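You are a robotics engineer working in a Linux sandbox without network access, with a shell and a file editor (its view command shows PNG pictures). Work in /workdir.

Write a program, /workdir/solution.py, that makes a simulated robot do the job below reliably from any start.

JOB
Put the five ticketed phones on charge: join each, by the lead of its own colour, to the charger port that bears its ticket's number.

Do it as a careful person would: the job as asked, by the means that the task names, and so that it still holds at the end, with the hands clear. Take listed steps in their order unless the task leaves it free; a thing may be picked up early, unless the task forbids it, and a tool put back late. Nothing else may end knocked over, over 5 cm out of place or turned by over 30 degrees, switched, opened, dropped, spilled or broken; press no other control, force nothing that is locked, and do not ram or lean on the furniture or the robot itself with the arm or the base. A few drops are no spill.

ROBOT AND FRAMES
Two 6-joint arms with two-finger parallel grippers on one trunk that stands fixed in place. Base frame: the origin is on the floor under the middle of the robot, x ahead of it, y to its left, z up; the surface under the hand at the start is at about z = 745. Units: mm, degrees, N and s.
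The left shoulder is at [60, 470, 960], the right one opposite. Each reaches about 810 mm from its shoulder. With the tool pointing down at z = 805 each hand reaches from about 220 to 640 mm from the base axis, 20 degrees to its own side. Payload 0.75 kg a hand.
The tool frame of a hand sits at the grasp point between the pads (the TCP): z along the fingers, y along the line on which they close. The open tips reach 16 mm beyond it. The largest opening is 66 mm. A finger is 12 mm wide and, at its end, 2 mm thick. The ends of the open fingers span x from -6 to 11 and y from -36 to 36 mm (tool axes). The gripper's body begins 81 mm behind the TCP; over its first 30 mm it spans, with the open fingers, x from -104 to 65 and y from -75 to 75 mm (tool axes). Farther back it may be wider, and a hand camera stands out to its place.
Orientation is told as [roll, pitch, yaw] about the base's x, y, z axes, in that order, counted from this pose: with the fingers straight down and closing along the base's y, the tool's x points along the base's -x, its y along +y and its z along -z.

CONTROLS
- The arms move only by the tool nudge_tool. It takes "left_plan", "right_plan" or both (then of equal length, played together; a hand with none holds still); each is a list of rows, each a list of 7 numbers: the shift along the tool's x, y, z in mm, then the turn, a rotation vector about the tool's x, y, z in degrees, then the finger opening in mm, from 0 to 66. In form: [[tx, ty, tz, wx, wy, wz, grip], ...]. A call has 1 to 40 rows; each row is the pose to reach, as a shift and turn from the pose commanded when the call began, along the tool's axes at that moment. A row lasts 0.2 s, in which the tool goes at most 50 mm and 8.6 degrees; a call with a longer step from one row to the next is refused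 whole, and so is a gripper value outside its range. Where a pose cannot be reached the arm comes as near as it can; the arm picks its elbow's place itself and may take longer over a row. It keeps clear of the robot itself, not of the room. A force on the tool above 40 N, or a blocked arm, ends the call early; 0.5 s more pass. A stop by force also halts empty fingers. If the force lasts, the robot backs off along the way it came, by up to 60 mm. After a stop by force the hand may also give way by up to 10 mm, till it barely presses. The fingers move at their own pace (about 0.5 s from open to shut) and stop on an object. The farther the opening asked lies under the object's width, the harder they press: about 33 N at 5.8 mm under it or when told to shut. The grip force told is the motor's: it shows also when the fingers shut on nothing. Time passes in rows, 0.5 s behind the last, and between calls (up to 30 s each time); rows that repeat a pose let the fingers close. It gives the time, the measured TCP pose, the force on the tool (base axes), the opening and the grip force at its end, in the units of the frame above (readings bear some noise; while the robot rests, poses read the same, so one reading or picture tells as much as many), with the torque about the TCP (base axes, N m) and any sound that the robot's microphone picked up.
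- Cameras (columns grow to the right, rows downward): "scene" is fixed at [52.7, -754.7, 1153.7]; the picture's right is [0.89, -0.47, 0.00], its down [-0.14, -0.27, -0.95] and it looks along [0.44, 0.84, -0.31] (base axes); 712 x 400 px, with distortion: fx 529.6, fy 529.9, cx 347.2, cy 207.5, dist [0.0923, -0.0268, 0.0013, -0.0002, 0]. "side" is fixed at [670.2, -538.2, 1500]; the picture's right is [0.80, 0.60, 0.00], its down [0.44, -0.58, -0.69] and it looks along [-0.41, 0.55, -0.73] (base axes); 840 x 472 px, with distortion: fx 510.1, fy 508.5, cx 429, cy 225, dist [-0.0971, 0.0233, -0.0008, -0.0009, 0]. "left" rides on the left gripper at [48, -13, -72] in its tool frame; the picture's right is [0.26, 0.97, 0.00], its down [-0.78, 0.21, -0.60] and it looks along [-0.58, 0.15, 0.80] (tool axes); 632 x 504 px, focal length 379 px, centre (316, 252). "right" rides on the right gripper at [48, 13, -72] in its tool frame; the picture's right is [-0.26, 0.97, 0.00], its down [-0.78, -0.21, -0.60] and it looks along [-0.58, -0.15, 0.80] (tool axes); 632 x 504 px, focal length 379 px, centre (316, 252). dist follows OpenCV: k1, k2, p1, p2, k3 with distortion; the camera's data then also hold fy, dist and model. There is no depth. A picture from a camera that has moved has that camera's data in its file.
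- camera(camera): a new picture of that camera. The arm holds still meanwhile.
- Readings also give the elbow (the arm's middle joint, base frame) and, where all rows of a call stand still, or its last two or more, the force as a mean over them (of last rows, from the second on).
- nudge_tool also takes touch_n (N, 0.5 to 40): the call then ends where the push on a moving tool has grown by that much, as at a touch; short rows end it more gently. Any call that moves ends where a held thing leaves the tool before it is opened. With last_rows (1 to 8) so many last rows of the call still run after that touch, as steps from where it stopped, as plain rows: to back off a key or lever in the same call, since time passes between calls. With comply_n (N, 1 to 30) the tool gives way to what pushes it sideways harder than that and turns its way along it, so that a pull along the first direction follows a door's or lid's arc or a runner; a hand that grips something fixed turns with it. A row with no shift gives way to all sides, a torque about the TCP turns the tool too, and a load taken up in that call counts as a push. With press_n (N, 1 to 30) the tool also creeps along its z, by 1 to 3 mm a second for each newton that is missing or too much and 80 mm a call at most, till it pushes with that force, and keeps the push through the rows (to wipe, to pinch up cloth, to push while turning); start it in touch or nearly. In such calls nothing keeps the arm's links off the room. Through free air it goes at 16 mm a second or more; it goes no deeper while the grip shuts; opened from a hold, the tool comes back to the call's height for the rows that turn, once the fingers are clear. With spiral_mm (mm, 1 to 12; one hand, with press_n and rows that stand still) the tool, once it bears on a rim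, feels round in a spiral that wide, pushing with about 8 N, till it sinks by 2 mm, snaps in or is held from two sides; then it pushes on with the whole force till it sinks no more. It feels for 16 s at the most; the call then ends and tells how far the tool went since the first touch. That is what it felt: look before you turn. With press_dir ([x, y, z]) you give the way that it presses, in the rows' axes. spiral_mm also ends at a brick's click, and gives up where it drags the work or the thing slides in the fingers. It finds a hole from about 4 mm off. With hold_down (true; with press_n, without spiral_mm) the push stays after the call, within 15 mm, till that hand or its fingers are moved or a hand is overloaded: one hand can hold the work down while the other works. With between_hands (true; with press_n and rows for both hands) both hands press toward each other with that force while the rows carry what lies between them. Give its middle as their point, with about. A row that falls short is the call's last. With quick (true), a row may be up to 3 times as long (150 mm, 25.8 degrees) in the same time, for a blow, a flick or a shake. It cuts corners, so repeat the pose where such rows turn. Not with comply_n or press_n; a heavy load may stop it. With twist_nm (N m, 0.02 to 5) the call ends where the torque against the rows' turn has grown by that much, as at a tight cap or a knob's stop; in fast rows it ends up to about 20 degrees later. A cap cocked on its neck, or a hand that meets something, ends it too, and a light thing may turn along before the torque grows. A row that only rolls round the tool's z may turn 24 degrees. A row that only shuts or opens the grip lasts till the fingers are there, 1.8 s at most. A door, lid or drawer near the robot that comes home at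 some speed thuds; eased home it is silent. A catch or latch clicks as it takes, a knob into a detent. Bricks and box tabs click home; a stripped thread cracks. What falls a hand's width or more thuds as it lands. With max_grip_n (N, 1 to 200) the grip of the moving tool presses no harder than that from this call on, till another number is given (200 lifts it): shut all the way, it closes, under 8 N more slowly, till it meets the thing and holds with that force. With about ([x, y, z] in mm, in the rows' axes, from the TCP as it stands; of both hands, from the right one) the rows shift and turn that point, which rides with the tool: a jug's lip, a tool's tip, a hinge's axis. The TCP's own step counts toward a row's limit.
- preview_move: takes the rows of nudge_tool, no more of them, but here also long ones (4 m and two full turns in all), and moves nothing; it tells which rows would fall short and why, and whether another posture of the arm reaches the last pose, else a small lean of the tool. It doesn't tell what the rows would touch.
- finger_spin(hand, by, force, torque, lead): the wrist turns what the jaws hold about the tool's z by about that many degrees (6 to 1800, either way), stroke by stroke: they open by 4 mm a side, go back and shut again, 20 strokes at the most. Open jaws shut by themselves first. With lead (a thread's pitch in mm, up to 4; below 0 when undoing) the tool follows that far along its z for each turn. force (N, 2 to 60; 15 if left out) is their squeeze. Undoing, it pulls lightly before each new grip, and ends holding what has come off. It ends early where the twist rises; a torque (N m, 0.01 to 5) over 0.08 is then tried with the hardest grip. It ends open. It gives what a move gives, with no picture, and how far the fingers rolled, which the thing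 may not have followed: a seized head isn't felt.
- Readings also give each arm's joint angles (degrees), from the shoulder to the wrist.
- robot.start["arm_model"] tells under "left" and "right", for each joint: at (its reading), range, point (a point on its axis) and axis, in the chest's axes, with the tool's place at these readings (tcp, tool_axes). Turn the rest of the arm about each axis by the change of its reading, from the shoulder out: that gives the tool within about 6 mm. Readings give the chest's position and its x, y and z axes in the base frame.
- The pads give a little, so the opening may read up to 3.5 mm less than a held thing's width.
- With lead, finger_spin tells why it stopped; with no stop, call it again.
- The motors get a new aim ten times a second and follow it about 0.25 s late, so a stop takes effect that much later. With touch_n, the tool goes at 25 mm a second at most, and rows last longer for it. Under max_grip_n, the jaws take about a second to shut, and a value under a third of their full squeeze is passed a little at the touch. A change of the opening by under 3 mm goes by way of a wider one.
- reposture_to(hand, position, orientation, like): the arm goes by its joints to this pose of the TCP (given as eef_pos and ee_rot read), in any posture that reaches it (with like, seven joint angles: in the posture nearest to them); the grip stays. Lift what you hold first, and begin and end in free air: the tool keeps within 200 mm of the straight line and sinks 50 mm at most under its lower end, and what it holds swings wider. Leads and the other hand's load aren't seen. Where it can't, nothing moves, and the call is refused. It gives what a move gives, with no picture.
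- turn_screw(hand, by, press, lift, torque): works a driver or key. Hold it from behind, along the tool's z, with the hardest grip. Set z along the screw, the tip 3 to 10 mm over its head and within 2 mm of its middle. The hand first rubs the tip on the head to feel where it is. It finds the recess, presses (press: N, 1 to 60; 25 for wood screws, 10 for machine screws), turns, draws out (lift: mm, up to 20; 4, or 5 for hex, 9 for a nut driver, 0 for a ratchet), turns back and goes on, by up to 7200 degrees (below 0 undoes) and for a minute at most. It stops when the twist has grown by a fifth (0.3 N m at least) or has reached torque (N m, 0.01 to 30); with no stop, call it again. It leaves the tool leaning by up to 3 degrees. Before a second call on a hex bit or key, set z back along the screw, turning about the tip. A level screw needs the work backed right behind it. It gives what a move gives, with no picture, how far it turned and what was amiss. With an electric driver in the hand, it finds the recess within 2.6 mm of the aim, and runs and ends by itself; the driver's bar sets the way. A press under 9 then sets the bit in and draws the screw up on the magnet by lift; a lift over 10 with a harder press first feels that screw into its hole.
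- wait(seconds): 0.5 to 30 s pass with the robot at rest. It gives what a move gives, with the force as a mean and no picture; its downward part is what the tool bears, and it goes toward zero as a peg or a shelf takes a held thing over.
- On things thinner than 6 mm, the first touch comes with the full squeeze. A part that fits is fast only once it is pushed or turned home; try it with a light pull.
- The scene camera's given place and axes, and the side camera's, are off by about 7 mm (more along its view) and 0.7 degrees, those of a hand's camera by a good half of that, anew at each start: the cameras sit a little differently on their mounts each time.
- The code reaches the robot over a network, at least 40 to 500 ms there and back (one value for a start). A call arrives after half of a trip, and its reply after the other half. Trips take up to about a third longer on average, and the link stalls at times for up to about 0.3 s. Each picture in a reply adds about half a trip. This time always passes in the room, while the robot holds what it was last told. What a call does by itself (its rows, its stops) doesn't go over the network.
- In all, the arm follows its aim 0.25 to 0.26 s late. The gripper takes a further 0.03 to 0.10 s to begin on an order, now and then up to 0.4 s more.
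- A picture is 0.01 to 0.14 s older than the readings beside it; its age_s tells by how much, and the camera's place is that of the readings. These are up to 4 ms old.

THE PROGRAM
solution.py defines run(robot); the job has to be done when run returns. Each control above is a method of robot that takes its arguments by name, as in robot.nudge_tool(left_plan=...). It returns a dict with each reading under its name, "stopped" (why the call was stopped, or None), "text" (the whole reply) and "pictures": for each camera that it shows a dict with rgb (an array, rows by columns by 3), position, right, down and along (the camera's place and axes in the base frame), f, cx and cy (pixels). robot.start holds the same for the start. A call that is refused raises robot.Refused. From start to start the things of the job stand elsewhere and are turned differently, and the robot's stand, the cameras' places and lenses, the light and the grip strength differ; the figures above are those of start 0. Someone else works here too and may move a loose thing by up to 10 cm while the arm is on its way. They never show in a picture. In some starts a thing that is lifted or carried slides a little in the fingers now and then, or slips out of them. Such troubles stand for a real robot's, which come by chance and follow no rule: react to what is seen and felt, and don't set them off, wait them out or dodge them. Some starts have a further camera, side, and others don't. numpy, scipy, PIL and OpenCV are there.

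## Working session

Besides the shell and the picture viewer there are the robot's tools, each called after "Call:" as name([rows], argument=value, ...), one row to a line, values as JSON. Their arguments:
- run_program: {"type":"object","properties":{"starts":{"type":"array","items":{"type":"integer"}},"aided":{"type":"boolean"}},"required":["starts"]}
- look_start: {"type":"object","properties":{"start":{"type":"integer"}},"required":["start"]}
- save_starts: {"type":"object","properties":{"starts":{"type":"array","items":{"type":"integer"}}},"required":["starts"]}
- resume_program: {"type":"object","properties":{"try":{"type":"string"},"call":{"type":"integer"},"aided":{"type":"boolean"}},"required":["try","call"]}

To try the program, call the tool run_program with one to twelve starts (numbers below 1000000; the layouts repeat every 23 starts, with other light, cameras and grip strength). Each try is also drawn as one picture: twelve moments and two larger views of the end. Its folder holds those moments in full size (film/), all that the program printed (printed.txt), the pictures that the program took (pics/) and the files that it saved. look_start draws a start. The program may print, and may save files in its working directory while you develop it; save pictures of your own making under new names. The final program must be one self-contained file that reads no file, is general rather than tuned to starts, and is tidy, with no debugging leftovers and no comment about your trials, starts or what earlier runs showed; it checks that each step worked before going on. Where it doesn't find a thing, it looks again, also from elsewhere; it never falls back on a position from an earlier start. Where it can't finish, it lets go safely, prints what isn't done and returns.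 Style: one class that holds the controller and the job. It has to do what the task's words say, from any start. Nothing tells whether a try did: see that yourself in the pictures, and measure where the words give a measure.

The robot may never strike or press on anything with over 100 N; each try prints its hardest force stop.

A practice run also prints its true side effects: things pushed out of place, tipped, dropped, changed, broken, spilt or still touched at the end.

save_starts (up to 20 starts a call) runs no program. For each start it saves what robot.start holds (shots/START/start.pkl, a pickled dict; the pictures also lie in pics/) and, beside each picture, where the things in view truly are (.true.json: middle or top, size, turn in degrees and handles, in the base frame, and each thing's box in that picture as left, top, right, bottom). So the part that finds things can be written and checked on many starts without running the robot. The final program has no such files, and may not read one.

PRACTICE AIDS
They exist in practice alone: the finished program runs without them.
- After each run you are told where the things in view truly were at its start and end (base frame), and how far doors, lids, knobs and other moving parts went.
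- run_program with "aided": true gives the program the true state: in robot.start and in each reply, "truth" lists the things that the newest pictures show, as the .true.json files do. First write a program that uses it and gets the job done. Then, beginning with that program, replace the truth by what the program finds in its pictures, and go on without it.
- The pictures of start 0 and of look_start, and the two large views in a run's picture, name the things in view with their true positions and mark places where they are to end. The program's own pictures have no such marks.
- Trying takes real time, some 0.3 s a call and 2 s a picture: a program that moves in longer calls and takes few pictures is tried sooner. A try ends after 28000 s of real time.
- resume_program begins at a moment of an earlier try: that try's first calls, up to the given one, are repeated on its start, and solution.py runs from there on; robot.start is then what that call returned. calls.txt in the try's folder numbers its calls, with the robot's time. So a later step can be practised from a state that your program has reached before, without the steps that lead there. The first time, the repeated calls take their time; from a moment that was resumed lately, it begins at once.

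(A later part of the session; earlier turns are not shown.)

```bash
cd /workdir; for s in 4 7 10; do echo "=== $s"; grep -E "ORDER|SETBACK|TRIED.*False|FEED| leg | spot | found |INSPECTED|TIMEOUT|^CK" runs/016_start$s/notes.txt | sed -e 's/ cpu.*//; s/  */ /g' | cut -c1-150; done
```

```text
=== 4
ORDER ['large red', 'small red', 'small green', 'large green', 'large yellow', 'small yellow', 'large purple', 'small purple', 'small blue', 'large bl
CK 26 t47 ADVANCE large red
 found large red [-126.3 8.5 4. ] [-0.2 -0.1 26. ] flat TRUE [-127.4 8.7 4. ] yaw 26.0 tilt 90 z[0. 9.]
 leg right direct cost 0.1 grip 0.1 [-17.4 0. 16.4] [ 0. -33. 0.] 30.7 body
 FEED right large red [0. 0.] from [-1.8 -0.5 -0.4] to [ 7.7 -0.4 0.9] SNAP True calls 16
CK 61 t129 ADVANCE small red
 found small red [-107.7 -47.5 3.5] [-0.2 -0.2 40.8] flat TRUE [-108.4 -47.3 4. ] yaw 41.0 tilt 90 z[0. 8.]
 leg right relay cost 4.8 grip 0.3 [-15.3 0. 16.9] [ 0. -25. 0.] 26.2 body
 spot [-140. -80. 3.8] [ 0. 0. -21.1]
 spot [-140. -80. 3.8] [ 0. 0. -21.1]
CK 76 t162 ADVANCE small red
 found small red [-139.1 -84.7 3.7] [ -0.1 0.3 -10.9] flat TRUE [-139.4 -84.7 5. ] yaw -11.0 tilt 86 z[ 0. 10.]
 leg left direct cost 0.1 grip 0.1 [-17.8 0. 17. ] [ 0. -33. 0.] 26.2 body
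 FEED left small red [0. 0.] from [-2.1 0.4 0.3] to [ 5. -0.5 0.7] SNAP True calls 12
CK 110 t221 ADVANCE small green
 found small green [-48.8 99. 4.4] [ 1.2 1. -16.5] flat TRUE [-48.6 99.4 4. ] yaw -17.0 tilt 90 z[0. 8.]
 leg left relay cost 4.6 grip 0.1 [-17.8 0. 17. ] [ 0. -33. 0.] 26.2 body
 spot [-120. -50. 3.8] [ 0. 0. -25.1]
 spot [ -60. -100. 3.8] [ 0. 0. -31.4]
CK 127 t265 ADVANCE small green
 found small green [ -69.3 -104.8 2.7] [ 1.8 -0.1 -73. ] flat TRUE [ -70.4 -105.4 4. ] yaw -73.0 tilt 90 z[0. 8.]
 leg right direct cost 0.6 grip 0.6 [-13.2 0. 16.6] [ 0. -18. 0.] 26.2 body
 FEED right small green [0. 0.] from [-2.7 -0.4 -0.4] to [ 5.5 -0.7 1.4] SNAP True calls 14
CK 164 t327 ADVANCE large green
 found large green [-26.8 159.6 3.6] [-0.3 -0.4 43.5] flat TRUE [-27.8 159.8 4. ] yaw 43.0 tilt 90 z[0. 9.]
 leg left direct cost 0.1 grip 0.1 [-17.4 0. 16.4] [ 0. -33. 0.] 30.7 body
 FEED left large green [0. 0.] from [-2.3 0.5 -0.4] to [7.7 0.1 0.1] SNAP True calls 21
CK 206 t391 ADVANCE large yellow
 found large yellow [ -73.1 -287.6 4.9] [-0.5 0.8 11. ] flat TRUE [ -72.7 -288.4 4. ] yaw 11.0 tilt 90 z[0. 9.]
 leg right relay cost 5.0 grip 0.1 [-17.4 0. 16.4] [ 0. -33. 0.] 30.7 body
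 spot [-170. -40. 4.4] [ 0. 0. 20.]
 spot [-180. -80. 4.4] [ 0. 0. 32.4]
CK 222 t430 ADVANCE large yellow
 found large yellow [-181.3 -76.8 4.2] [-0.1 -0.2 48.6] flat TRUE [-182.3 -76.7 4. ] yaw 48.0 tilt 90 z[0. 9.]
 leg right relay cost 5.1 grip 0.6 [-13. 0. 16.1] [ 0. -18. 0.] 30.7 body
 spot [-190. -50. 4.4] [ 0. 0. 35.]
 spot [-200. -40. 4.4] [ 0. 0. 20.]
CK 237 t461 ADVANCE large yellow
 found large yellow [-202.2 -32.5 3.7] [-0. -0.7 64.1] flat TRUE [-203.3 -32.4 4. ] yaw 64.0 tilt 90 z[0. 9.]
 leg left relay cost 3.7 grip 0.7 [-8.5 0. 14. ] [0. 0. 0.] 30.7 body
 spot [-200. -30. 4.4] [ 0. 0. 20.]
 spot [-190. -30. 4.4] [ 0. 0. 20.]
CK 255 t508 ADVANCE large yellow
 found large yellow [-195.6 -22.8 3.8] [ 0.2 -0.2 60.1] flat TRUE [-196.8 -22.7 4. ] yaw 60.0 tilt 90 z[0. 9.]
 leg left relay cost 3.7 grip 0.7 [-8.5 0. 14. ] [0. 0. 0.] 30.7 body
 spot [-200. -20. 4.4] [ 0. 0. 20.]
 spot [-190. -30. 4.4] [ 0. 0. 20.]
CK 273 t546 ADVANCE large yellow
 found large yellow [-163.1 -28.9 3.7] [-0.1 -0. 62.7] flat TRUE [-164.9 -29.6 7. ] yaw 61.0 tilt 93 z[ 0. 14.]
 leg left relay cost 5.0 grip 2.0 [-35. 1.7 12.5] [ 0. 0. -6.4] 15 CABLE
 spot [-190. -30. 4.4] [ 0. 0. 20.]
SETBACK large yellow RuntimeError('the left hand cannot reach that far')
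CK 279 t562 ADVANCE large yellow
 found large yellow [-163.6 -28.9 3.6] [-1.7 -1.2 61.7] flat TRUE [-164.9 -29.6 7. ] yaw 61.0 tilt 93 z[ 0. 14.]
 leg left relay cost 5.4 grip 2.4 [-34.9 0.8 12.5] [ 0. 0. -6.4] 15 CABLE
 leg left relay cost 5.4 grip 2.4 [-2. 0. 14.] [0. 0. 0.] 30.7 body
 spot [-190. -30. 4.4] [ 0. 0. 20.]
 spot [-190. -30. 4.4] [ 0. 0. 20.]
CK 298 t607 ADVANCE large yellow
 found large yellow [-194.2 -22.5 3.6] [-1.3 -0.6 57.2] flat TRUE [-195.5 -22.8 4. ] yaw 58.0 tilt 90 z[0. 9.]
 leg left relay cost 3.7 grip 0.7 [-8.5 0. 14. ] [0. 0. 0.] 30.7 body
 spot [-200. -20. 4.4] [ 0. 0. 20.]
 spot [-200. -20. 4.4] [ 0. 0. 20.]
TRIED large yellow False
CK 313 t638 ADVANCE small yellow
 found small yellow [ -65. -342.2 4.2] [ 0.7 0.5 -34.7] flat TRUE [ -64.8 -342. 4. ] yaw -35.0 tilt 90 z[0. 8.]
 leg right relay cost 4.6 grip 0.1 [-17.8 0. 17. ] [ 0. -33. 0.] 26.2 body
 spot [-200. -70. 3.8] [ 0. 0. -6.2]
 spot [-200. -70. 3.8] [ 0. 0. -6.2]
CK 329 t677 ADVANCE small yellow
 found small yellow [-193.7 -66.6 3.9] [-0.4 0.2 20.4] flat TRUE [-193.8 -67. 4. ] yaw 20.0 tilt 90 z[0. 8.]
 leg left direct cost 0.6 grip 0.6 [-13.2 0. 16.6] [ 0. -18. 0.] 26.2 body
 FEED left small yellow [0. 0.] from [-2. -0.6 0.2] to [ 5.4 -0.7 0.6] SNAP True calls 12
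CK 364 t737 ADVANCE large purple
 found large purple [-132.8 -143.5 3.8] [ -0.1 0.1 -93.5] flat TRUE [-133.6 -143.4 5. ] yaw 266.0 tilt 89 z[0. 9.]
 leg left direct cost 3.2 grip 3.2 [-17.4 0. 16.4] [ 0. -33. 0.] 24.7 body
 leg left direct cost 3.0 grip 3.0 [-17.4 0. 16.4] [ 0. -33. 0.] 24.7 body
SETBACK large purple RuntimeError('the fingers came down on something')
CK 377 t770 ADVANCE large purple
 found large purple [-132.9 -143.3 3.8] [ -0.4 0.1 -93.4] flat TRUE [-133.6 -143.4 5. ] yaw 266.0 tilt 89 z[0. 9.]
 leg left direct cost 1.2 grip 1.2 [-17.4 0. 16.4] [ 0. -33. 0.] 24.7 body
 FEED left large purple [0. 0.] from [-3.2 -1. -2.1] to [ 8.8 -0.2 0.1] SNAP True calls 18
CK 423 t848 ADVANCE small purple
 found small purple [-176.7 -136.3 2.9] [ 0.3 -1. -97.1] flat TRUE [-174.9 -119.3 4. ] yaw 83.0 tilt 90 z[0. 8.]
 leg right direct cost 0.2 grip 0.1 [-17.8 0. 17. ] [ 0. -33. 0.] 26.2 body
 FEED right small purple [0. 0.] from [-1.5 -0.1 0.5] to [5.7 0.3 0.4] SNAP True calls 12
CK 458 t908 ADVANCE small blue
SETBACK small blue RuntimeError('it was not found')
CK 488 t965 ADVANCE small blue
SETBACK small blue RuntimeError('it was not found')
CK 520 t1033 ADVANCE small blue
SETBACK small blue RuntimeError('it was not found')
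CK 554 t1101 ADVANCE small blue
SETBACK small blue RuntimeError('it was not found')
CK 588 t1170 ADVANCE small blue
 found small blue [-64.7 39.3 6.1] [ 0.8 0.1 -22. ] EDGE TRUE [-62.7 41.2 5. ] yaw -19.0 tilt 83 z[-1. 11.]
 leg left relay cost 7.9 grip 3.4 [-62.9 2.2 10.8] [ 0. 0. -3.2] 15 CABLE
 leg left relay cost 8.0 grip 3.5 [-63.2 2. 10.8] [ 0. 0. -0.] 15 CABLE
 spot [-220. 30. 6.1] [ 40. 0. -12.]
SETBACK small blue RuntimeError('the fingers did not close on it alone')
CK 621 t1242 ADVANCE small blue
 found small blue [-64.3 39. 6.1] [ 1. 0.2 -22.9] EDGE TRUE [-62.8 41. 5. ] yaw -20.0 tilt 83 z[-1. 11.]
 leg left relay cost 7.8 grip 3.3 [-69.8 -0.5 13.2] [ -0. -25. -0.] 15 CABLE
 leg left relay cost 8.0 grip 3.5 [-78. 0.3 10.8] [ 0. 0. -3.2] 15 CABLE
 spot [-220. 20. 6.1] [ 40. -0. -13.3]
SETBACK small blue RuntimeError('the fingers did not close on it alone')
CK 634 t1263 ADVANCE small blue
 found small blue [-64.2 39.3 6.1] [ 0.8 0.2 -22.1] EDGE TRUE [-62.7 41.2 5. ] yaw -19.0 tilt 84 z[-1. 11.]
 leg left relay cost 7.3 grip 2.8 [-63.1 -0.8 10.8] [0. 0. 3.2] 15 CABLE
 leg left relay cost 7.7 grip 3.2 [-68.1 -0.8 10.8] [0. 0. 6.4] 15 CABLE
 spot [-220. 30. 6.1] [ 40. 0. -12.]
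SETBACK small blue RuntimeError('the fingers did not close on it alone')
TRIED small blue False
CK 648 t1287 ADVANCE large blue
 found large blue [-94. 250.7 4.2] [ 0.2 0.1 18.2] flat TRUE [-94. 250.6 4. ] yaw 18.0 tilt 90 z[0. 9.]
 leg left relay cost 4.6 grip 0.1 [-17.4 0. 16.4] [ 0. -33. 0.] 30.7 body
 spot [-200. 90. 4.4] [ 0. 0. 21.3]
 spot [-200. 90. 4.4] [ 0. 0. 21.3]
CK 663 t1319 ADVANCE large blue
 found large blue [-201.5 94.6 4. ] [ 0. -0.2 20.6] flat TRUE [-202.1 94.9 4. ] yaw 20.0 tilt 90 z[0. 9.]
 leg right direct cost 0.1 grip 0.1 [-17.4 0. 16.4] [ 0. -33. 0.] 30.7 body
 FEED right large blue [0. 0.] from [-2.7 -0.5 -0.4] to [ 8.1 -0.1 1.2] SNAP True calls 17
CK 705 t1386 INSPECT
INSPECTED ['small blue', 'large yellow']
CK 718 t1409 ADVANCE large yellow
TIMEOUT
=== 7
ORDER ['large red', 'small red', 'small green', 'large green', 'large yellow', 'small yellow', 'large purple', 'small purple', 'small blue', 'large bl
CK 26 t48 ADVANCE large red
 found large red [-103.7 2.5 4.4] [-0.3 0.4 13.2] flat TRUE [-103.8 1.9 4. ] yaw 13.0 tilt 90 z[0. 9.]
 leg left direct cost 0.1 grip 0.1 [-17.4 0. 16.4] [ 0. -33. 0.] 30.7 body
 FEED left large red [0. 0.] from [-2.6 -0.1 -0.2] to [5.5 0.8 0.6] no False calls 19
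 FEED left large red [0. 0.] from [-3.1 -0.2 0.2] to [ 7.8 -0.1 0.8] SNAP True calls 18
CK 88 t171 ADVANCE small red
 found small red [-91.8 -48.3 3.6] [ 0.1 0.1 14. ] flat TRUE [-92.5 -47.9 4. ] yaw 14.0 tilt 90 z[0. 8.]
 leg left direct cost 0.1 grip 0.1 [-17.8 0. 17. ] [ 0. -33. 0.] 26.2 body
 FEED left small red [0. 0.] from [-1.9 -0.1 0.5] to [ 4.9 -0.5 0.5] SNAP True calls 11
CK 122 t227 ADVANCE small green
 found small green [-38.6 125.1 4. ] [ 0.7 0.1 -2.9] flat TRUE [-38.3 125.4 4. ] yaw -4.0 tilt 90 z[0. 8.]
 leg left relay cost 4.6 grip 0.1 [-17.8 0. 17. ] [ 0. -33. 0.] 26.2 body
 spot [-120. -120. 3.8] [ 0. 0. -20.]
 spot [-140. -50. 3.8] [ 0. 0. -13.5]
CK 139 t271 ADVANCE small green
 found small green [-131.5 -60.6 3.6] [ 0.4 0. -60.1] flat TRUE [-132.5 -60.5 5. ] yaw -59.0 tilt 85 z[-1. 10.]
 leg right relay cost 3.7 grip 0.7 [-8.5 0. 14.6] [0. 0. 0.] 26.2 body
 spot [-150. -50. 3.8] [ 0. 0. -13.5]
 spot [-150. -50. 3.8] [ 0. 0. -13.5]
CK 158 t312 ADVANCE small green
 found small green [-139.7 -60.7 3.5] [ 0.7 0.1 -60.4] flat TRUE [-140.6 -60.6 4. ] yaw -60.0 tilt 89 z[0. 9.]
 leg right direct cost 0.9 grip 0.9 [-10.2 0. 16.6] [ 0. -18. 0.] 26.2 body
SETBACK small green RuntimeError('the fingers came down on something')
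=== 10
ORDER ['small blue', 'large blue', 'large red', 'small red', 'small purple', 'large purple', 'small green', 'large green', 'large yellow', 'small yell
CK 26 t45 ADVANCE small blue
 found small blue [-76.6 218.1 3.6] [ -0. 0.2 -23.9] flat TRUE [-77. 218.4 4. ] yaw -24.0 tilt 90 z[0. 8.]
 leg left direct cost 1.5 grip 0.9 [-16.7 0. 16.6] [ 0. -18. 0.] 26.2 body
 FEED left small blue [0. 0.] from [-0.2 -0.4 0.5] to [ 8.1 -0.9 -0. ] SNAP True calls 12
CK 64 t135 ADVANCE large blue
 found large blue [-70.2 245. 4. ] [-0.4 -0.2 71.3] flat TRUE [-71.2 245. 5. ] yaw 71.0 tilt 89 z[0. 9.]
 leg left direct cost 0.1 grip 0.1 [-17.4 0. 16.4] [ 0. -33. 0.] 30.7 body
 FEED left large blue [0. 0.] from [-2. 1.1 -0.4] to [8.9 0.3 0. ] SNAP True calls 15
CK 108 t199 ADVANCE large red
 found large red [-132.8 41.9 4.2] [-0.4 0.2 37.1] flat TRUE [-133.3 42.1 4. ] yaw 37.0 tilt 90 z[0. 9.]
 leg left direct cost 0.1 grip 0.1 [-17.4 0. 16.4] [ 0. -33. 0.] 30.7 body
 FEED left large red [0. 0.] from [-3.8 2.3 -2. ] to [ 7.9 0.3 -0.4] SNAP True calls 16
CK 151 t260 ADVANCE small red
 found small red [-101.3 1.3 3.3] [-0.1 0. 49. ] flat TRUE [-102.3 1.6 4. ] yaw 49.0 tilt 90 z[0. 8.]
 leg left direct cost 0.6 grip 0.6 [-13.2 0. 16.6] [ 0. -18. 0.] 26.2 body
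 FEED left small red [0. 0.] from [-1.8 0.5 -0.1] to [ 5.4 -0.5 0.8] SNAP True calls 13
CK 188 t313 ADVANCE small purple
 found small purple [ -74.6 -202.6 3.3] [-0.8 0. 19.6] flat TRUE [ -74.8 -202. 4. ] yaw 20.0 tilt 90 z[0. 8.]
 leg right direct cost 0.1 grip 0.1 [-17.8 0. 17. ] [ 0. -33. 0.] 26.2 body
 FEED right small purple [0. 0.] from [-1.9 -0.4 -0.4] to [ 7.4 -0. 1.2] SNAP True calls 17
CK 226 t370 ADVANCE large purple
 found large purple [ -92.5 -153.1 3.5] [ 0.4 0.2 22.6] flat TRUE [ -93.2 -152.8 4. ] yaw 22.0 tilt 90 z[0. 9.]
 leg left direct cost 0.1 grip 0.1 [-17.4 0. 16.4] [ 0. -33. 0.] 30.7 body
 FEED left large purple [0. 0.] from [-2.3 1.5 -0.4] to [ 9.1 -0. 0.2] SNAP True calls 13
CK 264 t425 ADVANCE small green
 found small green [-71.5 98.4 3.6] [ 1.1 -0.3 -24.3] flat TRUE [-72.1 98.3 4. ] yaw -25.0 tilt 90 z[0. 8.]
 leg left relay cost 5.2 grip 0.7 [-8.5 0. 14.6] [0. 0. 0.] 26.2 body
 spot [-110. -90. 3.8] [ 0. 0. -14.5]
 spot [-170. -120. 3.8] [ 0. 0. -18.3]
CK 279 t456 ADVANCE small green
 found small green [-170.6 -129.3 3.7] [ 0.3 0.1 -42.7] flat TRUE [-170.6 -130. 4. ] yaw -43.0 tilt 87 z[0. 9.]
 leg right direct cost 0.6 grip 0.6 [-13.2 0. 16.6] [ 0. -18. 0.] 26.2 body
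SETBACK small green RuntimeError('the right hand cannot reach that far')
 spot [-100. -180. 3.8] [ 0. 0. -20.]
CK 294 t488 ADVANCE small green
 found small green [-102.7 -179.9 4.6] [ 0.6 0.8 -29.7] flat TRUE [-102.4 -180.4 5. ] yaw -30.0 tilt 84 z[-1. 10.]
 leg right direct cost 0.2 grip 0.2 [-17.8 0. 17. ] [ 0. -33. 0.] 26.2 body
 FEED right small green [0. 0.] from [-1.6 -0.4 0.1] to [ 7.2 -0.5 0.5] SNAP True calls 17
CK 331 t539 ADVANCE large green
 found large green [-64.4 118.2 4.2] [-0.1 -0.5 68.2] flat TRUE [-64.8 118.8 4. ] yaw 68.0 tilt 90 z[0. 9.]
 leg left direct cost 0.1 grip 0.1 [-17.4 0. 16.4] [ 0. -33. 0.] 30.7 body
 FEED left large green [0. 0.] from [-1.2 0.1 0.2] to [ 9.7 0. -0.8] SNAP True calls 16
CK 369 t597 ADVANCE large yellow
 found large yellow [ -51.5 -303.9 4.5] [-0. 0.6 13.6] flat TRUE [ -51.8 -304. 4. ] yaw 14.0 tilt 90 z[0. 9.]
 leg right relay cost 6.4 grip 1.8 [-26.9 0. 16.4] [ 0. -33. 0.] 24.7 body
 spot [-90. -90. 4.4] [ 0. 0. 33.]
 spot [-190. -180. 4.4] [0. 0. 6.8]
CK 387 t640 ADVANCE large yellow
 found large yellow [-188.1 -164.5 3.5] [ 0. 0.3 50. ] flat TRUE [-188.6 -164.5 4. ] yaw 50.0 tilt 90 z[0. 9.]
 leg left direct cost 0.6 grip 0.6 [-13. 0. 16.1] [ 0. -18. 0.] 30.7 body
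 FEED left large yellow [0. 0.] from [-0.5 -0.9 1.3] to [8.8 0. 0.8] SNAP True calls 10
CK 423 t696 ADVANCE small yellow
 found small yellow [ -68.7 -308.1 3.5] [ 1.2 -0.2 -66. ] flat TRUE [ -68.3 -308.9 4. ] yaw -65.0 tilt 90 z[0. 8.]
 leg right relay cost 7.5 grip 3.0 [-11.3 0. 17. ] [ 0. -33. 0.] 20.2 body
 leg right relay cost 9.1 grip 4.6 [-17.8 0. 17. ] [ 0. -33. 0.] 26.2 body
 spot [-170. -220. 3.8] [ 0. 0. -35.]
 spot [-160. -220. 3.8] [ 0. 0. -35.]
SETBACK small yellow RuntimeError('the right hand was stopped: stopped in row 1 (right hand): the held thing left the tool; the commanded pose is now 
CK 441 t729 ADVANCE small yellow
 found small yellow [ -66.4 -278.7 3.5] [ 0.4 -0.5 -63.3] flat TRUE [ -65.9 -278.7 4. ] yaw -62.0 tilt 90 z[0. 8.]
 leg left direct cost 5.6 grip 5.2 [-17.8 0. 17. ] [ 0. -33. 0.] 26.2 body
 leg left direct cost 2.4 grip 2.0 [-24.3 0. 17. ] [ 0. -33. 0.] 20.2 body
 FEED left small yellow [0. 0.] from [-2.2 0.3 -0. ] to [ 7.9 -0.2 -0.3] SNAP True calls 14
CK 478 t789 INSPECT
INSPECTED []
```

```bash
cd /workdir; for s in 9 3; do echo "=== $s"; grep -E "ORDER|SETBACK|TRIED.*False|FEED| leg | spot | found |INSPECTED|TIMEOUT|^CK" runs/016_start$s/notes.txt | sed -e 's/ cpu.*//; s/  */ /g' | cut -c1-150; done
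```

```text
=== 9
ORDER ['large red', 'small red', 'large purple', 'small purple', 'small green', 'large green', 'small blue', 'large blue', 'large yellow', 'small yell
CK 26 t47 ADVANCE large red
 found large red [-129.8 31.5 4.5] [-1. 0.8 28.7] flat TRUE [-130.6 31.1 4. ] yaw 29.0 tilt 90 z[0. 9.]
 leg left direct cost 0.1 grip 0.1 [-17.4 0. 16.4] [ 0. -33. 0.] 30.7 body
 FEED left large red [0. 0.] from [-2.1 -0.4 0.3] to [8.6 0.7 0.1] SNAP True calls 20
CK 68 t140 ADVANCE small red
 found small red [-104.4 -13.8 3.8] [-0. -0. 32.9] flat TRUE [-104.6 -13.4 4. ] yaw 32.0 tilt 90 z[0. 8.]
 leg left direct cost 4.9 grip 4.9 [-12.3 0. 16.9] [ 0. -25. 0.] 20.2 body
 leg left direct cost 6.4 grip 6.4 [-12.3 0. 16.9] [ 0. -25. 0.] 20.2 body
 FEED left small red [0. 0.] from [-2.7 -0.2 0.3] to [ 6.2 -0.5 0.4] SNAP True calls 13
CK 105 t197 ADVANCE large purple
 found large purple [-53.8 -21.6 3.9] [0.1 0.1 5.8] flat TRUE [-54.6 -22.1 4. ] yaw 6.0 tilt 90 z[0. 9.]
 leg left direct cost 0.1 grip 0.1 [-17.4 0. 16.4] [ 0. -33. 0.] 30.7 body
 FEED left large purple [0. 0.] from [-2.4 -0.2 -0.3] to [ 9.5 -0.5 0.3] SNAP True calls 13
CK 138 t247 ADVANCE small purple
 found small purple [-55.5 -85.3 3.3] [-0.1 -0.1 -8.9] flat TRUE [-56.4 -85.4 4. ] yaw -9.0 tilt 90 z[0. 8.]
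 leg right direct cost 0.1 grip 0.1 [-17.8 0. 17. ] [ 0. -33. 0.] 26.2 body
 FEED right small purple [0. 0.] from [-0.9 -0.1 0.4] to [ 6.9 0.7 -0.1] SNAP True calls 13
CK 173 t304 ADVANCE small green
 found small green [-51.6 77.9 3.8] [ 0.2 0.4 -0.6] flat TRUE [-52.3 77.8 4. ] yaw -1.0 tilt 90 z[0. 8.]
 leg left relay cost 4.6 grip 0.1 [-17.8 0. 17. ] [ 0. -33. 0.] 26.2 body
 spot [-110. -150. 3.8] [ 0. 0. -35.]
 spot [-150. -90. 3.8] [ 0. 0. -27.6]
CK 191 t349 ADVANCE small green
 found small green [-148.4 -92.9 3.5] [ 0.6 -0.2 -40.6] flat TRUE [-149.4 -93.7 4. ] yaw -41.0 tilt 90 z[0. 8.]
 leg right direct cost 0.1 grip 0.1 [-17.8 0. 17. ] [ 0. -33. 0.] 26.2 body
 FEED right small green [0. 0.] from [-2.7 -1.2 -1.5] to [7.1 1.1 0.3] SNAP True calls 10
CK 227 t408 ADVANCE large green
 found large green [-61.9 120.5 4.2] [ 0.2 -0.7 70.9] flat TRUE [-62.2 121. 4. ] yaw 71.0 tilt 90 z[0. 9.]
 leg left direct cost 0.1 grip 0.1 [-17.4 0. 16.4] [ 0. -33. 0.] 30.7 body
 FEED left large green [0. 0.] from [-2.3 0.4 -1.7] to [9.3 0. 0.5] SNAP True calls 16
CK 269 t472 ADVANCE small blue
 found small blue [-124.1 181.2 3.9] [-0. 0.1 -4.2] flat TRUE [-124.3 181.4 4. ] yaw -4.0 tilt 90 z[0. 8.]
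 leg left relay cost 4.6 grip 0.1 [-17.8 0. 17. ] [ 0. -33. 0.] 26.2 body
 spot [-120. -60. 3.8] [ 0. 0. -20.]
 spot [-130. -90. 3.8] [ 0. 0. -20.]
CK 285 t506 ADVANCE small blue
 found small blue [-133.1 -93. 3.7] [ 0.2 0.3 -31.9] flat TRUE [-133.6 -92.6 4. ] yaw -32.0 tilt 87 z[0. 9.]
 leg right direct cost 0.1 grip 0.1 [-17.8 0. 17. ] [ 0. -33. 0.] 26.2 body
 FEED right small blue [0. 0.] from [-2.4 0.6 0.2] to [ 5.9 -0.9 2.3] SNAP True calls 16
CK 323 t566 ADVANCE large blue
 found large blue [-123.6 216.3 3.9] [ 0.1 -0.9 78.2] flat TRUE [-124.2 216.3 4. ] yaw 78.0 tilt 90 z[0. 9.]
 leg left direct cost 0.6 grip 0.4 [-20.9 0. 16.4] [ 0. -33. 0.] 30.7 body
 FEED left large blue [0. 0.] from [-1.8 -0.6 -0. ] to [ 9.4 -0.4 -0.3] SNAP True calls 13
CK 360 t624 ADVANCE large yellow
 found large yellow [ -38. -271.6 5. ] [-1. 0.7 11.2] flat TRUE [ -37.7 -271.2 4. ] yaw 12.0 tilt 90 z[0. 9.]
 leg right relay cost 4.9 grip 0.3 [-15. 0. 16.4] [ 0. -25. 0.] 30.7 body
 spot [-170. -10. 4.4] [ 0. 0. 35.]
 spot [-170. -10. 4.4] [ 0. 0. 35.]
CK 381 t674 ADVANCE large yellow
 found large yellow [-168.4 -3.1 3.3] [-0.7 -1. 60.6] flat TRUE [-169.8 -3.7 4. ] yaw 60.0 tilt 90 z[0. 9.]
 leg left direct cost 0.1 grip 0.1 [-17.4 0. 16.4] [ 0. -33. 0.] 30.7 body
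 FEED left large yellow [0. 0.] from [-2. 0.2 0.4] to [ 8.1 -0. 0.5] SNAP True calls 14
CK 418 t735 ADVANCE small yellow
 found small yellow [ -47.4 -303.9 3.6] [ 0.6 -0.3 -54.4] flat TRUE [ -48.1 -304.3 4. ] yaw -56.0 tilt 90 z[0. 8.]
 leg right relay cost 7.3 grip 2.8 [-52.8 0. 13. ] [ 0. 0. -0.] 15 CABLE
 leg right relay cost 6.7 grip 2.2 [-42.8 0.3 13. ] [ 0. 0. -0.] 15 CABLE
 spot [-190. -200. 3.8] [ 0. 0. -47.8]
SETBACK small yellow RuntimeError('the fingers did not close on it alone')
CK 432 t762 ADVANCE small yellow
 found small yellow [ -48.6 -302.8 3.5] [ 1.2 -0.2 -54.6] flat TRUE [ -49. -303.2 4. ] yaw -55.0 tilt 90 z[0. 8.]
 leg right relay cost 7.3 grip 2.8 [-62.9 -0.3 13. ] [0. 0. 3.2] 15 CABLE
 leg right relay cost 7.2 grip 2.7 [-62.9 -0.3 13. ] [0. 0. 0.] 15 CABLE
 spot [-190. -200. 3.8] [ 0. 0. -47.8]
SETBACK small yellow RuntimeError('the fingers did not close on it alone')
CK 445 t786 ADVANCE small yellow
 found small yellow [ -49.1 -302.9 3.7] [ 0.5 0.1 -55.3] flat TRUE [ -49.1 -303.3 4. ] yaw -56.0 tilt 90 z[0. 8.]
 leg right relay cost 7.1 grip 2.6 [-52.9 0.3 13. ] [0. 0. 0.] 15 CABLE
 leg right relay cost 7.0 grip 2.5 [-42.8 0.3 13. ] [0. 0. 3.2] 15 CABLE
 spot [-190. -200. 3.8] [ 0. 0. -47.8]
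SETBACK small yellow RuntimeError('the fingers did not close on it alone')
CK 460 t812 ADVANCE small yellow
 found small yellow [ -48.3 -302.4 3.4] [ 0.3 0.2 -54.5] flat TRUE [ -49. -302.2 4. ] yaw -55.0 tilt 90 z[0. 8.]
 leg right relay cost 6.8 grip 2.3 [-42.9 -0. 13. ] [0. 0. 0.] 15 CABLE
 leg right relay cost 6.9 grip 2.4 [-52.9 -0. 13. ] [0. 0. 0.] 15 CABLE
 spot [-190. -200. 3.8] [ 0. 0. -47.8]
SETBACK small yellow RuntimeError('the fingers did not close on it alone')
CK 476 t839 ADVANCE small yellow
 found small yellow [ -48.5 -302.9 3.3] [ -0.2 -0. -54. ] flat TRUE [ -48.9 -303.1 4. ] yaw -54.0 tilt 90 z[0. 8.]
 leg right relay cost 7.7 grip 3.2 [-47.8 0.3 13. ] [0. 0. 3.2] 15 CABLE
 leg right relay cost 7.1 grip 2.6 [-52.8 0.3 13. ] [ 0. 0. -0.] 15 CABLE
 spot [-200. -160. 3.8] [ 0. 0. -27.8]
SETBACK small yellow RuntimeError('the fingers did not close on it alone')
CK 506 t890 ADVANCE small yellow
SETBACK small yellow RuntimeError('it was not found')
CK 535 t944 ADVANCE small yellow
SETBACK small yellow RuntimeError('it was not found')
TRIED small yellow False
CK 563 t996 INSPECT
INSPECTED ['small yellow', 'large red']
CK 579 t1022 ADVANCE large red
 found large red [ -8.5 106.2 5. ] [ 0.2 1.6 -72.3] flat TRUE [ -9.1 106.1 6. ] yaw -70.0 tilt 83 z[-1. 12.]
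SETBACK large red RuntimeError('no hand reaches it')
CK 585 t1032 ADVANCE large red
 found large red [ -8.6 106.2 5. ] [ 0.4 1.7 -72. ] flat TRUE [ -9.1 106.1 6. ] yaw -70.0 tilt 83 z[-1. 12.]
SETBACK large red RuntimeError('no hand reaches it')
CK 587 t1034 ADVANCE large red
 found large red [ -8.5 106. 4.9] [ 0.2 0.8 -72.6] flat TRUE [ -9.1 106.1 6. ] yaw -70.0 tilt 83 z[-1. 12.]
SETBACK large red RuntimeError('no hand reaches it')
CK 589 t1037 ADVANCE large red
 found large red [ -8.6 106.1 5.1] [ 0.2 1.1 -72.5] flat TRUE [ -9.1 106.1 6. ] yaw -70.0 tilt 83 z[-1. 12.]
SETBACK large red RuntimeError('no hand reaches it')
CK 591 t1040 ADVANCE large red
 found large red [ -8.5 106.2 4.9] [ 0.1 1.6 -72.3] flat TRUE [ -9.1 106.1 6. ] yaw -70.0 tilt 83 z[-1. 12.]
SETBACK large red RuntimeError('no hand reaches it')
CK 593 t1043 ADVANCE large red
 found large red [ -8.5 106.2 5. ] [ -0. 1. -72.2] flat TRUE [ -9.1 106.1 6. ] yaw -70.0 tilt 83 z[-1. 12.]
SETBACK large red RuntimeError('no hand reaches it')
CK 595 t1046 ADVANCE large red
 found large red [ -8.4 106.1 5. ] [ 0.1 1.1 -72.2] flat TRUE [ -9.1 106.1 6. ] yaw -70.0 tilt 83 z[-1. 12.]
SETBACK large red RuntimeError('no hand reaches it')
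TRIED large red False
CK 597 t1048 ADVANCE small yellow
SETBACK small yellow RuntimeError('it was not found')
CK 625 t1102 ADVANCE small yellow
SETBACK small yellow RuntimeError('it was not found')
CK 653 t1155 ADVANCE small yellow
SETBACK small yellow RuntimeError('it was not found')
CK 683 t1212 ADVANCE small yellow
SETBACK small yellow RuntimeError('it was not found')
CK 711 t1263 ADVANCE small yellow
SETBACK small yellow RuntimeError('it was not found')
CK 741 t1316 ADVANCE small yellow
SETBACK small yellow RuntimeError('it was not found')
CK 771 t1370 ADVANCE small yellow
SETBACK small yellow RuntimeError('it was not found')
TRIED small yellow False
CK 801 t1425 INSPECT
INSPECTED ['small yellow', 'large red']
CK 814 t1452 ADVANCE large red
TIMEOUT
=== 3
ORDER ['small blue', 'large blue', 'large red', 'small red', 'small green', 'large green', 'large yellow', 'small yellow', 'small purple', 'large purp
CK 26 t42 ADVANCE small blue
 found small blue [-49.4 192.3 3.5] [ 0.5 0.1 29.3] flat TRUE [-49.3 192.2 4. ] yaw 29.0 tilt 90 z[0. 8.]
 leg left relay cost 4.6 grip 0.1 [-17.8 0. 17. ] [ 0. -33. 0.] 26.2 body
 spot [-110. -90. 3.8] [ 0. 0. -20.]
 spot [-160. -90. 3.8] [ 0. 0. -20.]
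CK 42 t109 ADVANCE small blue
 found small blue [-153.1 -103.4 3.8] [ -0.6 0.1 -52.6] flat TRUE [-154.7 -103. 7. ] yaw -53.0 tilt 90 z[ 0. 14.]
 leg right direct cost 0.6 grip 0.6 [-13.2 0. 16.6] [ 0. -18. 0.] 26.2 body
SETBACK small blue RuntimeError('the fingers did not close on it alone')
CK 54 t133 ADVANCE small blue
 found small blue [-155.2 -103.7 4.5] [ -1.2 0.2 -53.3] flat TRUE [-156.7 -104. 7. ] yaw -53.0 tilt 90 z[ 0. 14.]
 leg right direct cost 0.9 grip 0.9 [-13.2 0. 16.6] [ 0. -18. 0.] 26.2 body
SETBACK small blue RuntimeError('the fingers did not close on it alone')
CK 64 t152 ADVANCE small blue
 found small blue [-154.9 -103.5 4.1] [ -0.8 -0. -52.3] flat TRUE [-156.6 -102.9 7. ] yaw -52.0 tilt 90 z[ 0. 14.]
 leg right direct cost 0.8 grip 0.8 [-13.2 0. 16.6] [ 0. -18. 0.] 26.2 body
SETBACK small blue RuntimeError('the fingers did not close on it alone')
CK 74 t171 ADVANCE small blue
 found small blue [-153.7 -102.2 4.2] [ -0.9 0.1 -51.3] flat TRUE [-155.5 -101.8 7. ] yaw -51.0 tilt 90 z[ 0. 14.]
 leg right direct cost 1.2 grip 1.2 [-13.2 0. 16.6] [ 0. -18. 0.] 20.2 body
SETBACK small blue RuntimeError('the fingers did not close on it alone')
CK 84 t190 ADVANCE small blue
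 found small blue [-153.8 -102.1 4.4] [ -1.2 0.2 -50.8] flat TRUE [-155.5 -101.8 7. ] yaw -51.0 tilt 90 z[ 0. 14.]
 leg right direct cost 0.9 grip 0.9 [-16.7 0. 16.6] [ 0. -18. 0.] 26.2 body
SETBACK small blue RuntimeError('the fingers did not close on it alone')
CK 94 t208 ADVANCE small blue
 found small blue [-154.3 -101.6 4.6] [ -1.2 0.2 -51. ] flat TRUE [-155.5 -101.8 7. ] yaw -51.0 tilt 90 z[ 0. 14.]
 leg right direct cost 0.9 grip 0.9 [-16.7 0. 16.6] [ 0. -18. 0.] 26.2 body
SETBACK small blue RuntimeError('the fingers did not close on it alone')
TRIED small blue False
CK 105 t228 ADVANCE large blue
 found large blue [-90.3 231.1 4.1] [-0.2 -0. 42.3] flat TRUE [-90.7 230.7 4. ] yaw 42.0 tilt 90 z[0. 9.]
 leg left direct cost 0.1 grip 0.1 [-17.4 0. 16.4] [ 0. -33. 0.] 30.7 body
 FEED left large blue [0. 0.] from [-3.2 0.8 -1.5] to [ 8.4 -0.4 0.3] SNAP True calls 17
CK 147 t287 ADVANCE large red
 found large red [-55. 25.7 4.3] [-0.2 0.4 19.2] flat TRUE [-55. 25.8 4. ] yaw 19.0 tilt 90 z[0. 9.]
 leg left direct cost 0.1 grip 0.1 [-17.4 0. 16.4] [ 0. -33. 0.] 30.7 body
 FEED left large red [0. 0.] from [-3.1 -0.1 0.1] to [ 8.4 -0.4 0.2] SNAP True calls 15
CK 182 t333 ADVANCE small red
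 found small red [-50.8 -26.1 3.9] [ 0.5 0.2 13. ] flat TRUE [-51.5 -26. 4. ] yaw 13.0 tilt 90 z[0. 8.]
 leg left direct cost 0.3 grip 0.3 [-15.3 0. 16.9] [ 0. -25. 0.] 26.2 body
 FEED left small red [0. 0.] from [-3.4 -0.5 -0.2] to [ 6.7 -0. -0.5] SNAP True calls 17
CK 217 t381 ADVANCE small green
SETBACK small green RuntimeError('it was not found')
CK 248 t434 ADVANCE small green
SETBACK small green RuntimeError('it was not found')
CK 282 t492 ADVANCE small green
 found small green [-142.2 -21.8 3.3] [ 0.5 -0.8 -74.9] flat TRUE [-142.4 -22.4 5. ] yaw -73.0 tilt 86 z[-1. 10.]
 leg left relay cost 8.3 grip 3.8 [-62.7 -3.9 13. ] [ 0. 0. 12.7] 15 CABLE
 leg left relay cost 8.5 grip 4.0 [-62.6 -4.1 13. ] [ 0. 0. 12.7] 15 CABLE
 spot [-220. -110. 3.8] [ 0. 0. -29.8]
SETBACK small green RuntimeError('it no longer lies where it lay')
CK 309 t544 ADVANCE small green
 found small green [-142.2 -21.9 3.7] [ -0.2 0.1 -74.7] flat TRUE [-142.4 -22.4 5. ] yaw -73.0 tilt 86 z[-1. 10.]
 leg left relay cost 9.0 grip 4.5 [-63.1 -3.4 13. ] [ 0. 0. 10.2] 15 CABLE
 leg left relay cost 8.5 grip 4.0 [-68.1 -4.5 13. ] [ 0. 0. 16.6] 15 CABLE
 spot [-220. -110. 3.8] [ 0. 0. -29.8]
 spot [-220. -110. 3.8] [ 0. 0. -29.8]
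CK 326 t580 ADVANCE small green
SETBACK small green RuntimeError('it was not found')
CK 362 t646 ADVANCE small green
SETBACK small green RuntimeError('it was not found')
CK 400 t719 ADVANCE small green
SETBACK small green RuntimeError('it was not found')
TRIED small green False
CK 436 t788 ADVANCE large green
SETBACK large green RuntimeError('it was not found')
CK 469 t854 ADVANCE large green
 found large green [-275.1 -112.7 3.8] [ -0. -0.2 -84.7] flat TRUE [-276.1 -113.4 5. ] yaw -84.0 tilt 86 z[-1. 11.]
 leg left direct cost 1.3 grip 1.3 [-15. 0. 16.4] [ 0. -25. 0.] 30.7 body
SETBACK large green RuntimeError('the fingers came down on something')
CK 501 t914 ADVANCE large green
 found large green [-273.6 -112.5 4.1] [ -0.1 -0.5 -85. ] flat TRUE [-276.1 -113.4 5. ] yaw -84.0 tilt 86 z[-1. 11.]
 leg left direct cost 1.4 grip 1.4 [-12. 0. 16.4] [ 0. -25. 0.] 24.7 body
SETBACK large green RuntimeError('the fingers came down on something')
CK 511 t935 ADVANCE large green
 found large green [-275.1 -112.7 3.8] [ 0. -0.3 -84.6] flat TRUE [-276.1 -113.4 5. ] yaw -84.0 tilt 86 z[-1. 11.]
 leg left direct cost 1.7 grip 1.2 [-14.4 0. 16.4] [ 0. -33. 0.] 24.7 body
SETBACK large green RuntimeError('the fingers came down on something')
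CK 524 t958 ADVANCE large green
 found large green [-275.2 -112.8 3.9] [ -0.1 -0.4 -85.2] flat TRUE [-276.1 -113.4 5. ] yaw -84.0 tilt 86 z[-1. 11.]
 leg left direct cost 1.8 grip 1.3 [-14.4 0. 16.4] [ 0. -33. 0.] 30.7 body
SETBACK large green RuntimeError('the fingers came down on something')
CK 537 t980 ADVANCE large green
 found large green [-275. -112.8 3.6] [ 0.2 -1. -85.1] flat TRUE [-276.1 -113.4 5. ] yaw -84.0 tilt 86 z[-1. 11.]
 leg left direct cost 1.3 grip 1.3 [-15. 0. 16.4] [ 0. -25. 0.] 24.7 body
SETBACK large green RuntimeError('the fingers came down on something')
CK 548 t1002 ADVANCE large green
 found large green [-275.1 -112.7 3.6] [ 0. -1.1 -85.3] flat TRUE [-276.1 -113.4 5. ] yaw -84.0 tilt 86 z[-1. 11.]
 leg left direct cost 1.2 grip 1.2 [-12. 0. 16.4] [ 0. -25. 0.] 30.7 body
SETBACK large green RuntimeError('the fingers came down on something')
TRIED large green False
CK 559 t1024 ADVANCE large yellow
 found large yellow [-106.2 -235.2 4.9] [-0.9 0.7 9.2] flat TRUE [-106.7 -235.7 4. ] yaw 9.0 tilt 90 z[0. 9.]
 leg right relay cost 4.6 grip 0.1 [-17.4 0. 16.4] [ 0. -33. 0.] 30.7 body
 spot [-90. 20. 4.4] [ 0. 0. 35.]
 spot [-100. 10. 4.4] [ 0. 0. 35.]
CK 579 t1068 ADVANCE large yellow
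 found large yellow [-100.3 7.8 4.9] [-0.7 1.3 35. ] flat TRUE [-101.1 7.8 5. ] yaw 35.0 tilt 86 z[-1. 11.]
 leg left direct cost 0.1 grip 0.1 [-17.4 0. 16.4] [ 0. -33. 0.] 30.7 body
 FEED left large yellow [0. 0.] from [-1.6 -0.3 0.2] to [8.4 0. 2.1] SNAP True calls 17
CK 616 t1120 ADVANCE small yellow
 found small yellow [-101. -287.1 3.4] [ 0.6 -0.3 -65. ] flat TRUE [-101.4 -288. 4. ] yaw -66.0 tilt 90 z[0. 8.]
 leg right relay cost 4.6 grip 0.1 [-17.8 0. 17. ] [ 0. -33. 0.] 26.2 body
 spot [-220. -180. 3.8] [ 0. 0. -30.2]
 spot [-220. -180. 3.8] [ 0. 0. -30.2]
CK 634 t1152 ADVANCE small yellow
 found small yellow [-225.2 -190.8 3.7] [ 0. -0.1 -74.3] flat TRUE [-225.6 -191.4 4. ] yaw -74.0 tilt 88 z[0. 9.]
 leg left direct cost 0.2 grip 0.1 [-17.8 0. 17. ] [ 0. -33. 0.] 26.2 body
 FEED left small yellow [0. 0.] from [-1.9 -0.5 0.5] to [ 5.8 -0.8 1.7] SNAP True calls 13
CK 670 t1204 ADVANCE small purple
 found small purple [ -76.9 -195.5 3.7] [-0.1 0.2 2.4] flat TRUE [ -77.3 -195.7 4. ] yaw 2.0 tilt 90 z[0. 8.]
 leg right direct cost 0.1 grip 0.1 [-17.8 0. 17. ] [ 0. -33. 0.] 26.2 body
 FEED right small purple [0. 0.] from [-1.5 0.5 0.2] to [ 5.4 0.5 -0.1] SNAP True calls 12
CK 703 t1251 ADVANCE large purple
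 found large purple [ -78.1 -140.1 4. ] [-0.2 0.1 23.7] flat TRUE [ -78.3 -139.6 4. ] yaw 24.0 tilt 90 z[0. 9.]
 leg right relay cost 4.6 grip 0.1 [-17.4 0. 16.4] [ 0. -33. 0.] 30.7 body
 spot [-80. 10. 4.4] [ 0. 0. 35.]
 spot [-80. 0. 4.4] [ 0. 0. 35.]
CK 721 t1290 ADVANCE large purple
 found large purple [-86.3 -1.1 3.8] [ 0.5 0.1 46. ] flat TRUE [-87. -1. 6.] yaw 45.0 tilt 83 z[-1. 12.]
 leg left direct cost 0.1 grip 0.1 [-17.4 0. 16.4] [ 0. -33. 0.] 30.7 body
 FEED left large purple [0. 0.] from [-0.9 0.5 0.3] to [8.9 0.2 1.4] SNAP True calls 19
CK 761 t1344 INSPECT
INSPECTED ['large green', 'small green', 'small blue', 'large red']
CK 777 t1370 ADVANCE small blue
 found small blue [-100. -75.1 3.9] [0.8 0.1 4.5] flat TRUE [-101.4 -74.6 6. ] yaw 9.0 tilt 90 z[ 0. 12.]
 leg right relay cost 5.8 grip 2.8 [-48. -1.1 13. ] [ 0. 0. -6.4] 15 CABLE
 leg right relay cost 5.7 grip 2.7 [-27.8 -0.6 13. ] [0. 0. 6.4] 15 CABLE
 spot [ -80. -120. 3.8] [ 0. 0. -7.3]
SETBACK small blue RuntimeError('the fingers did not close on it alone')
CK 798 t1411 ADVANCE small blue
TIMEOUT
```

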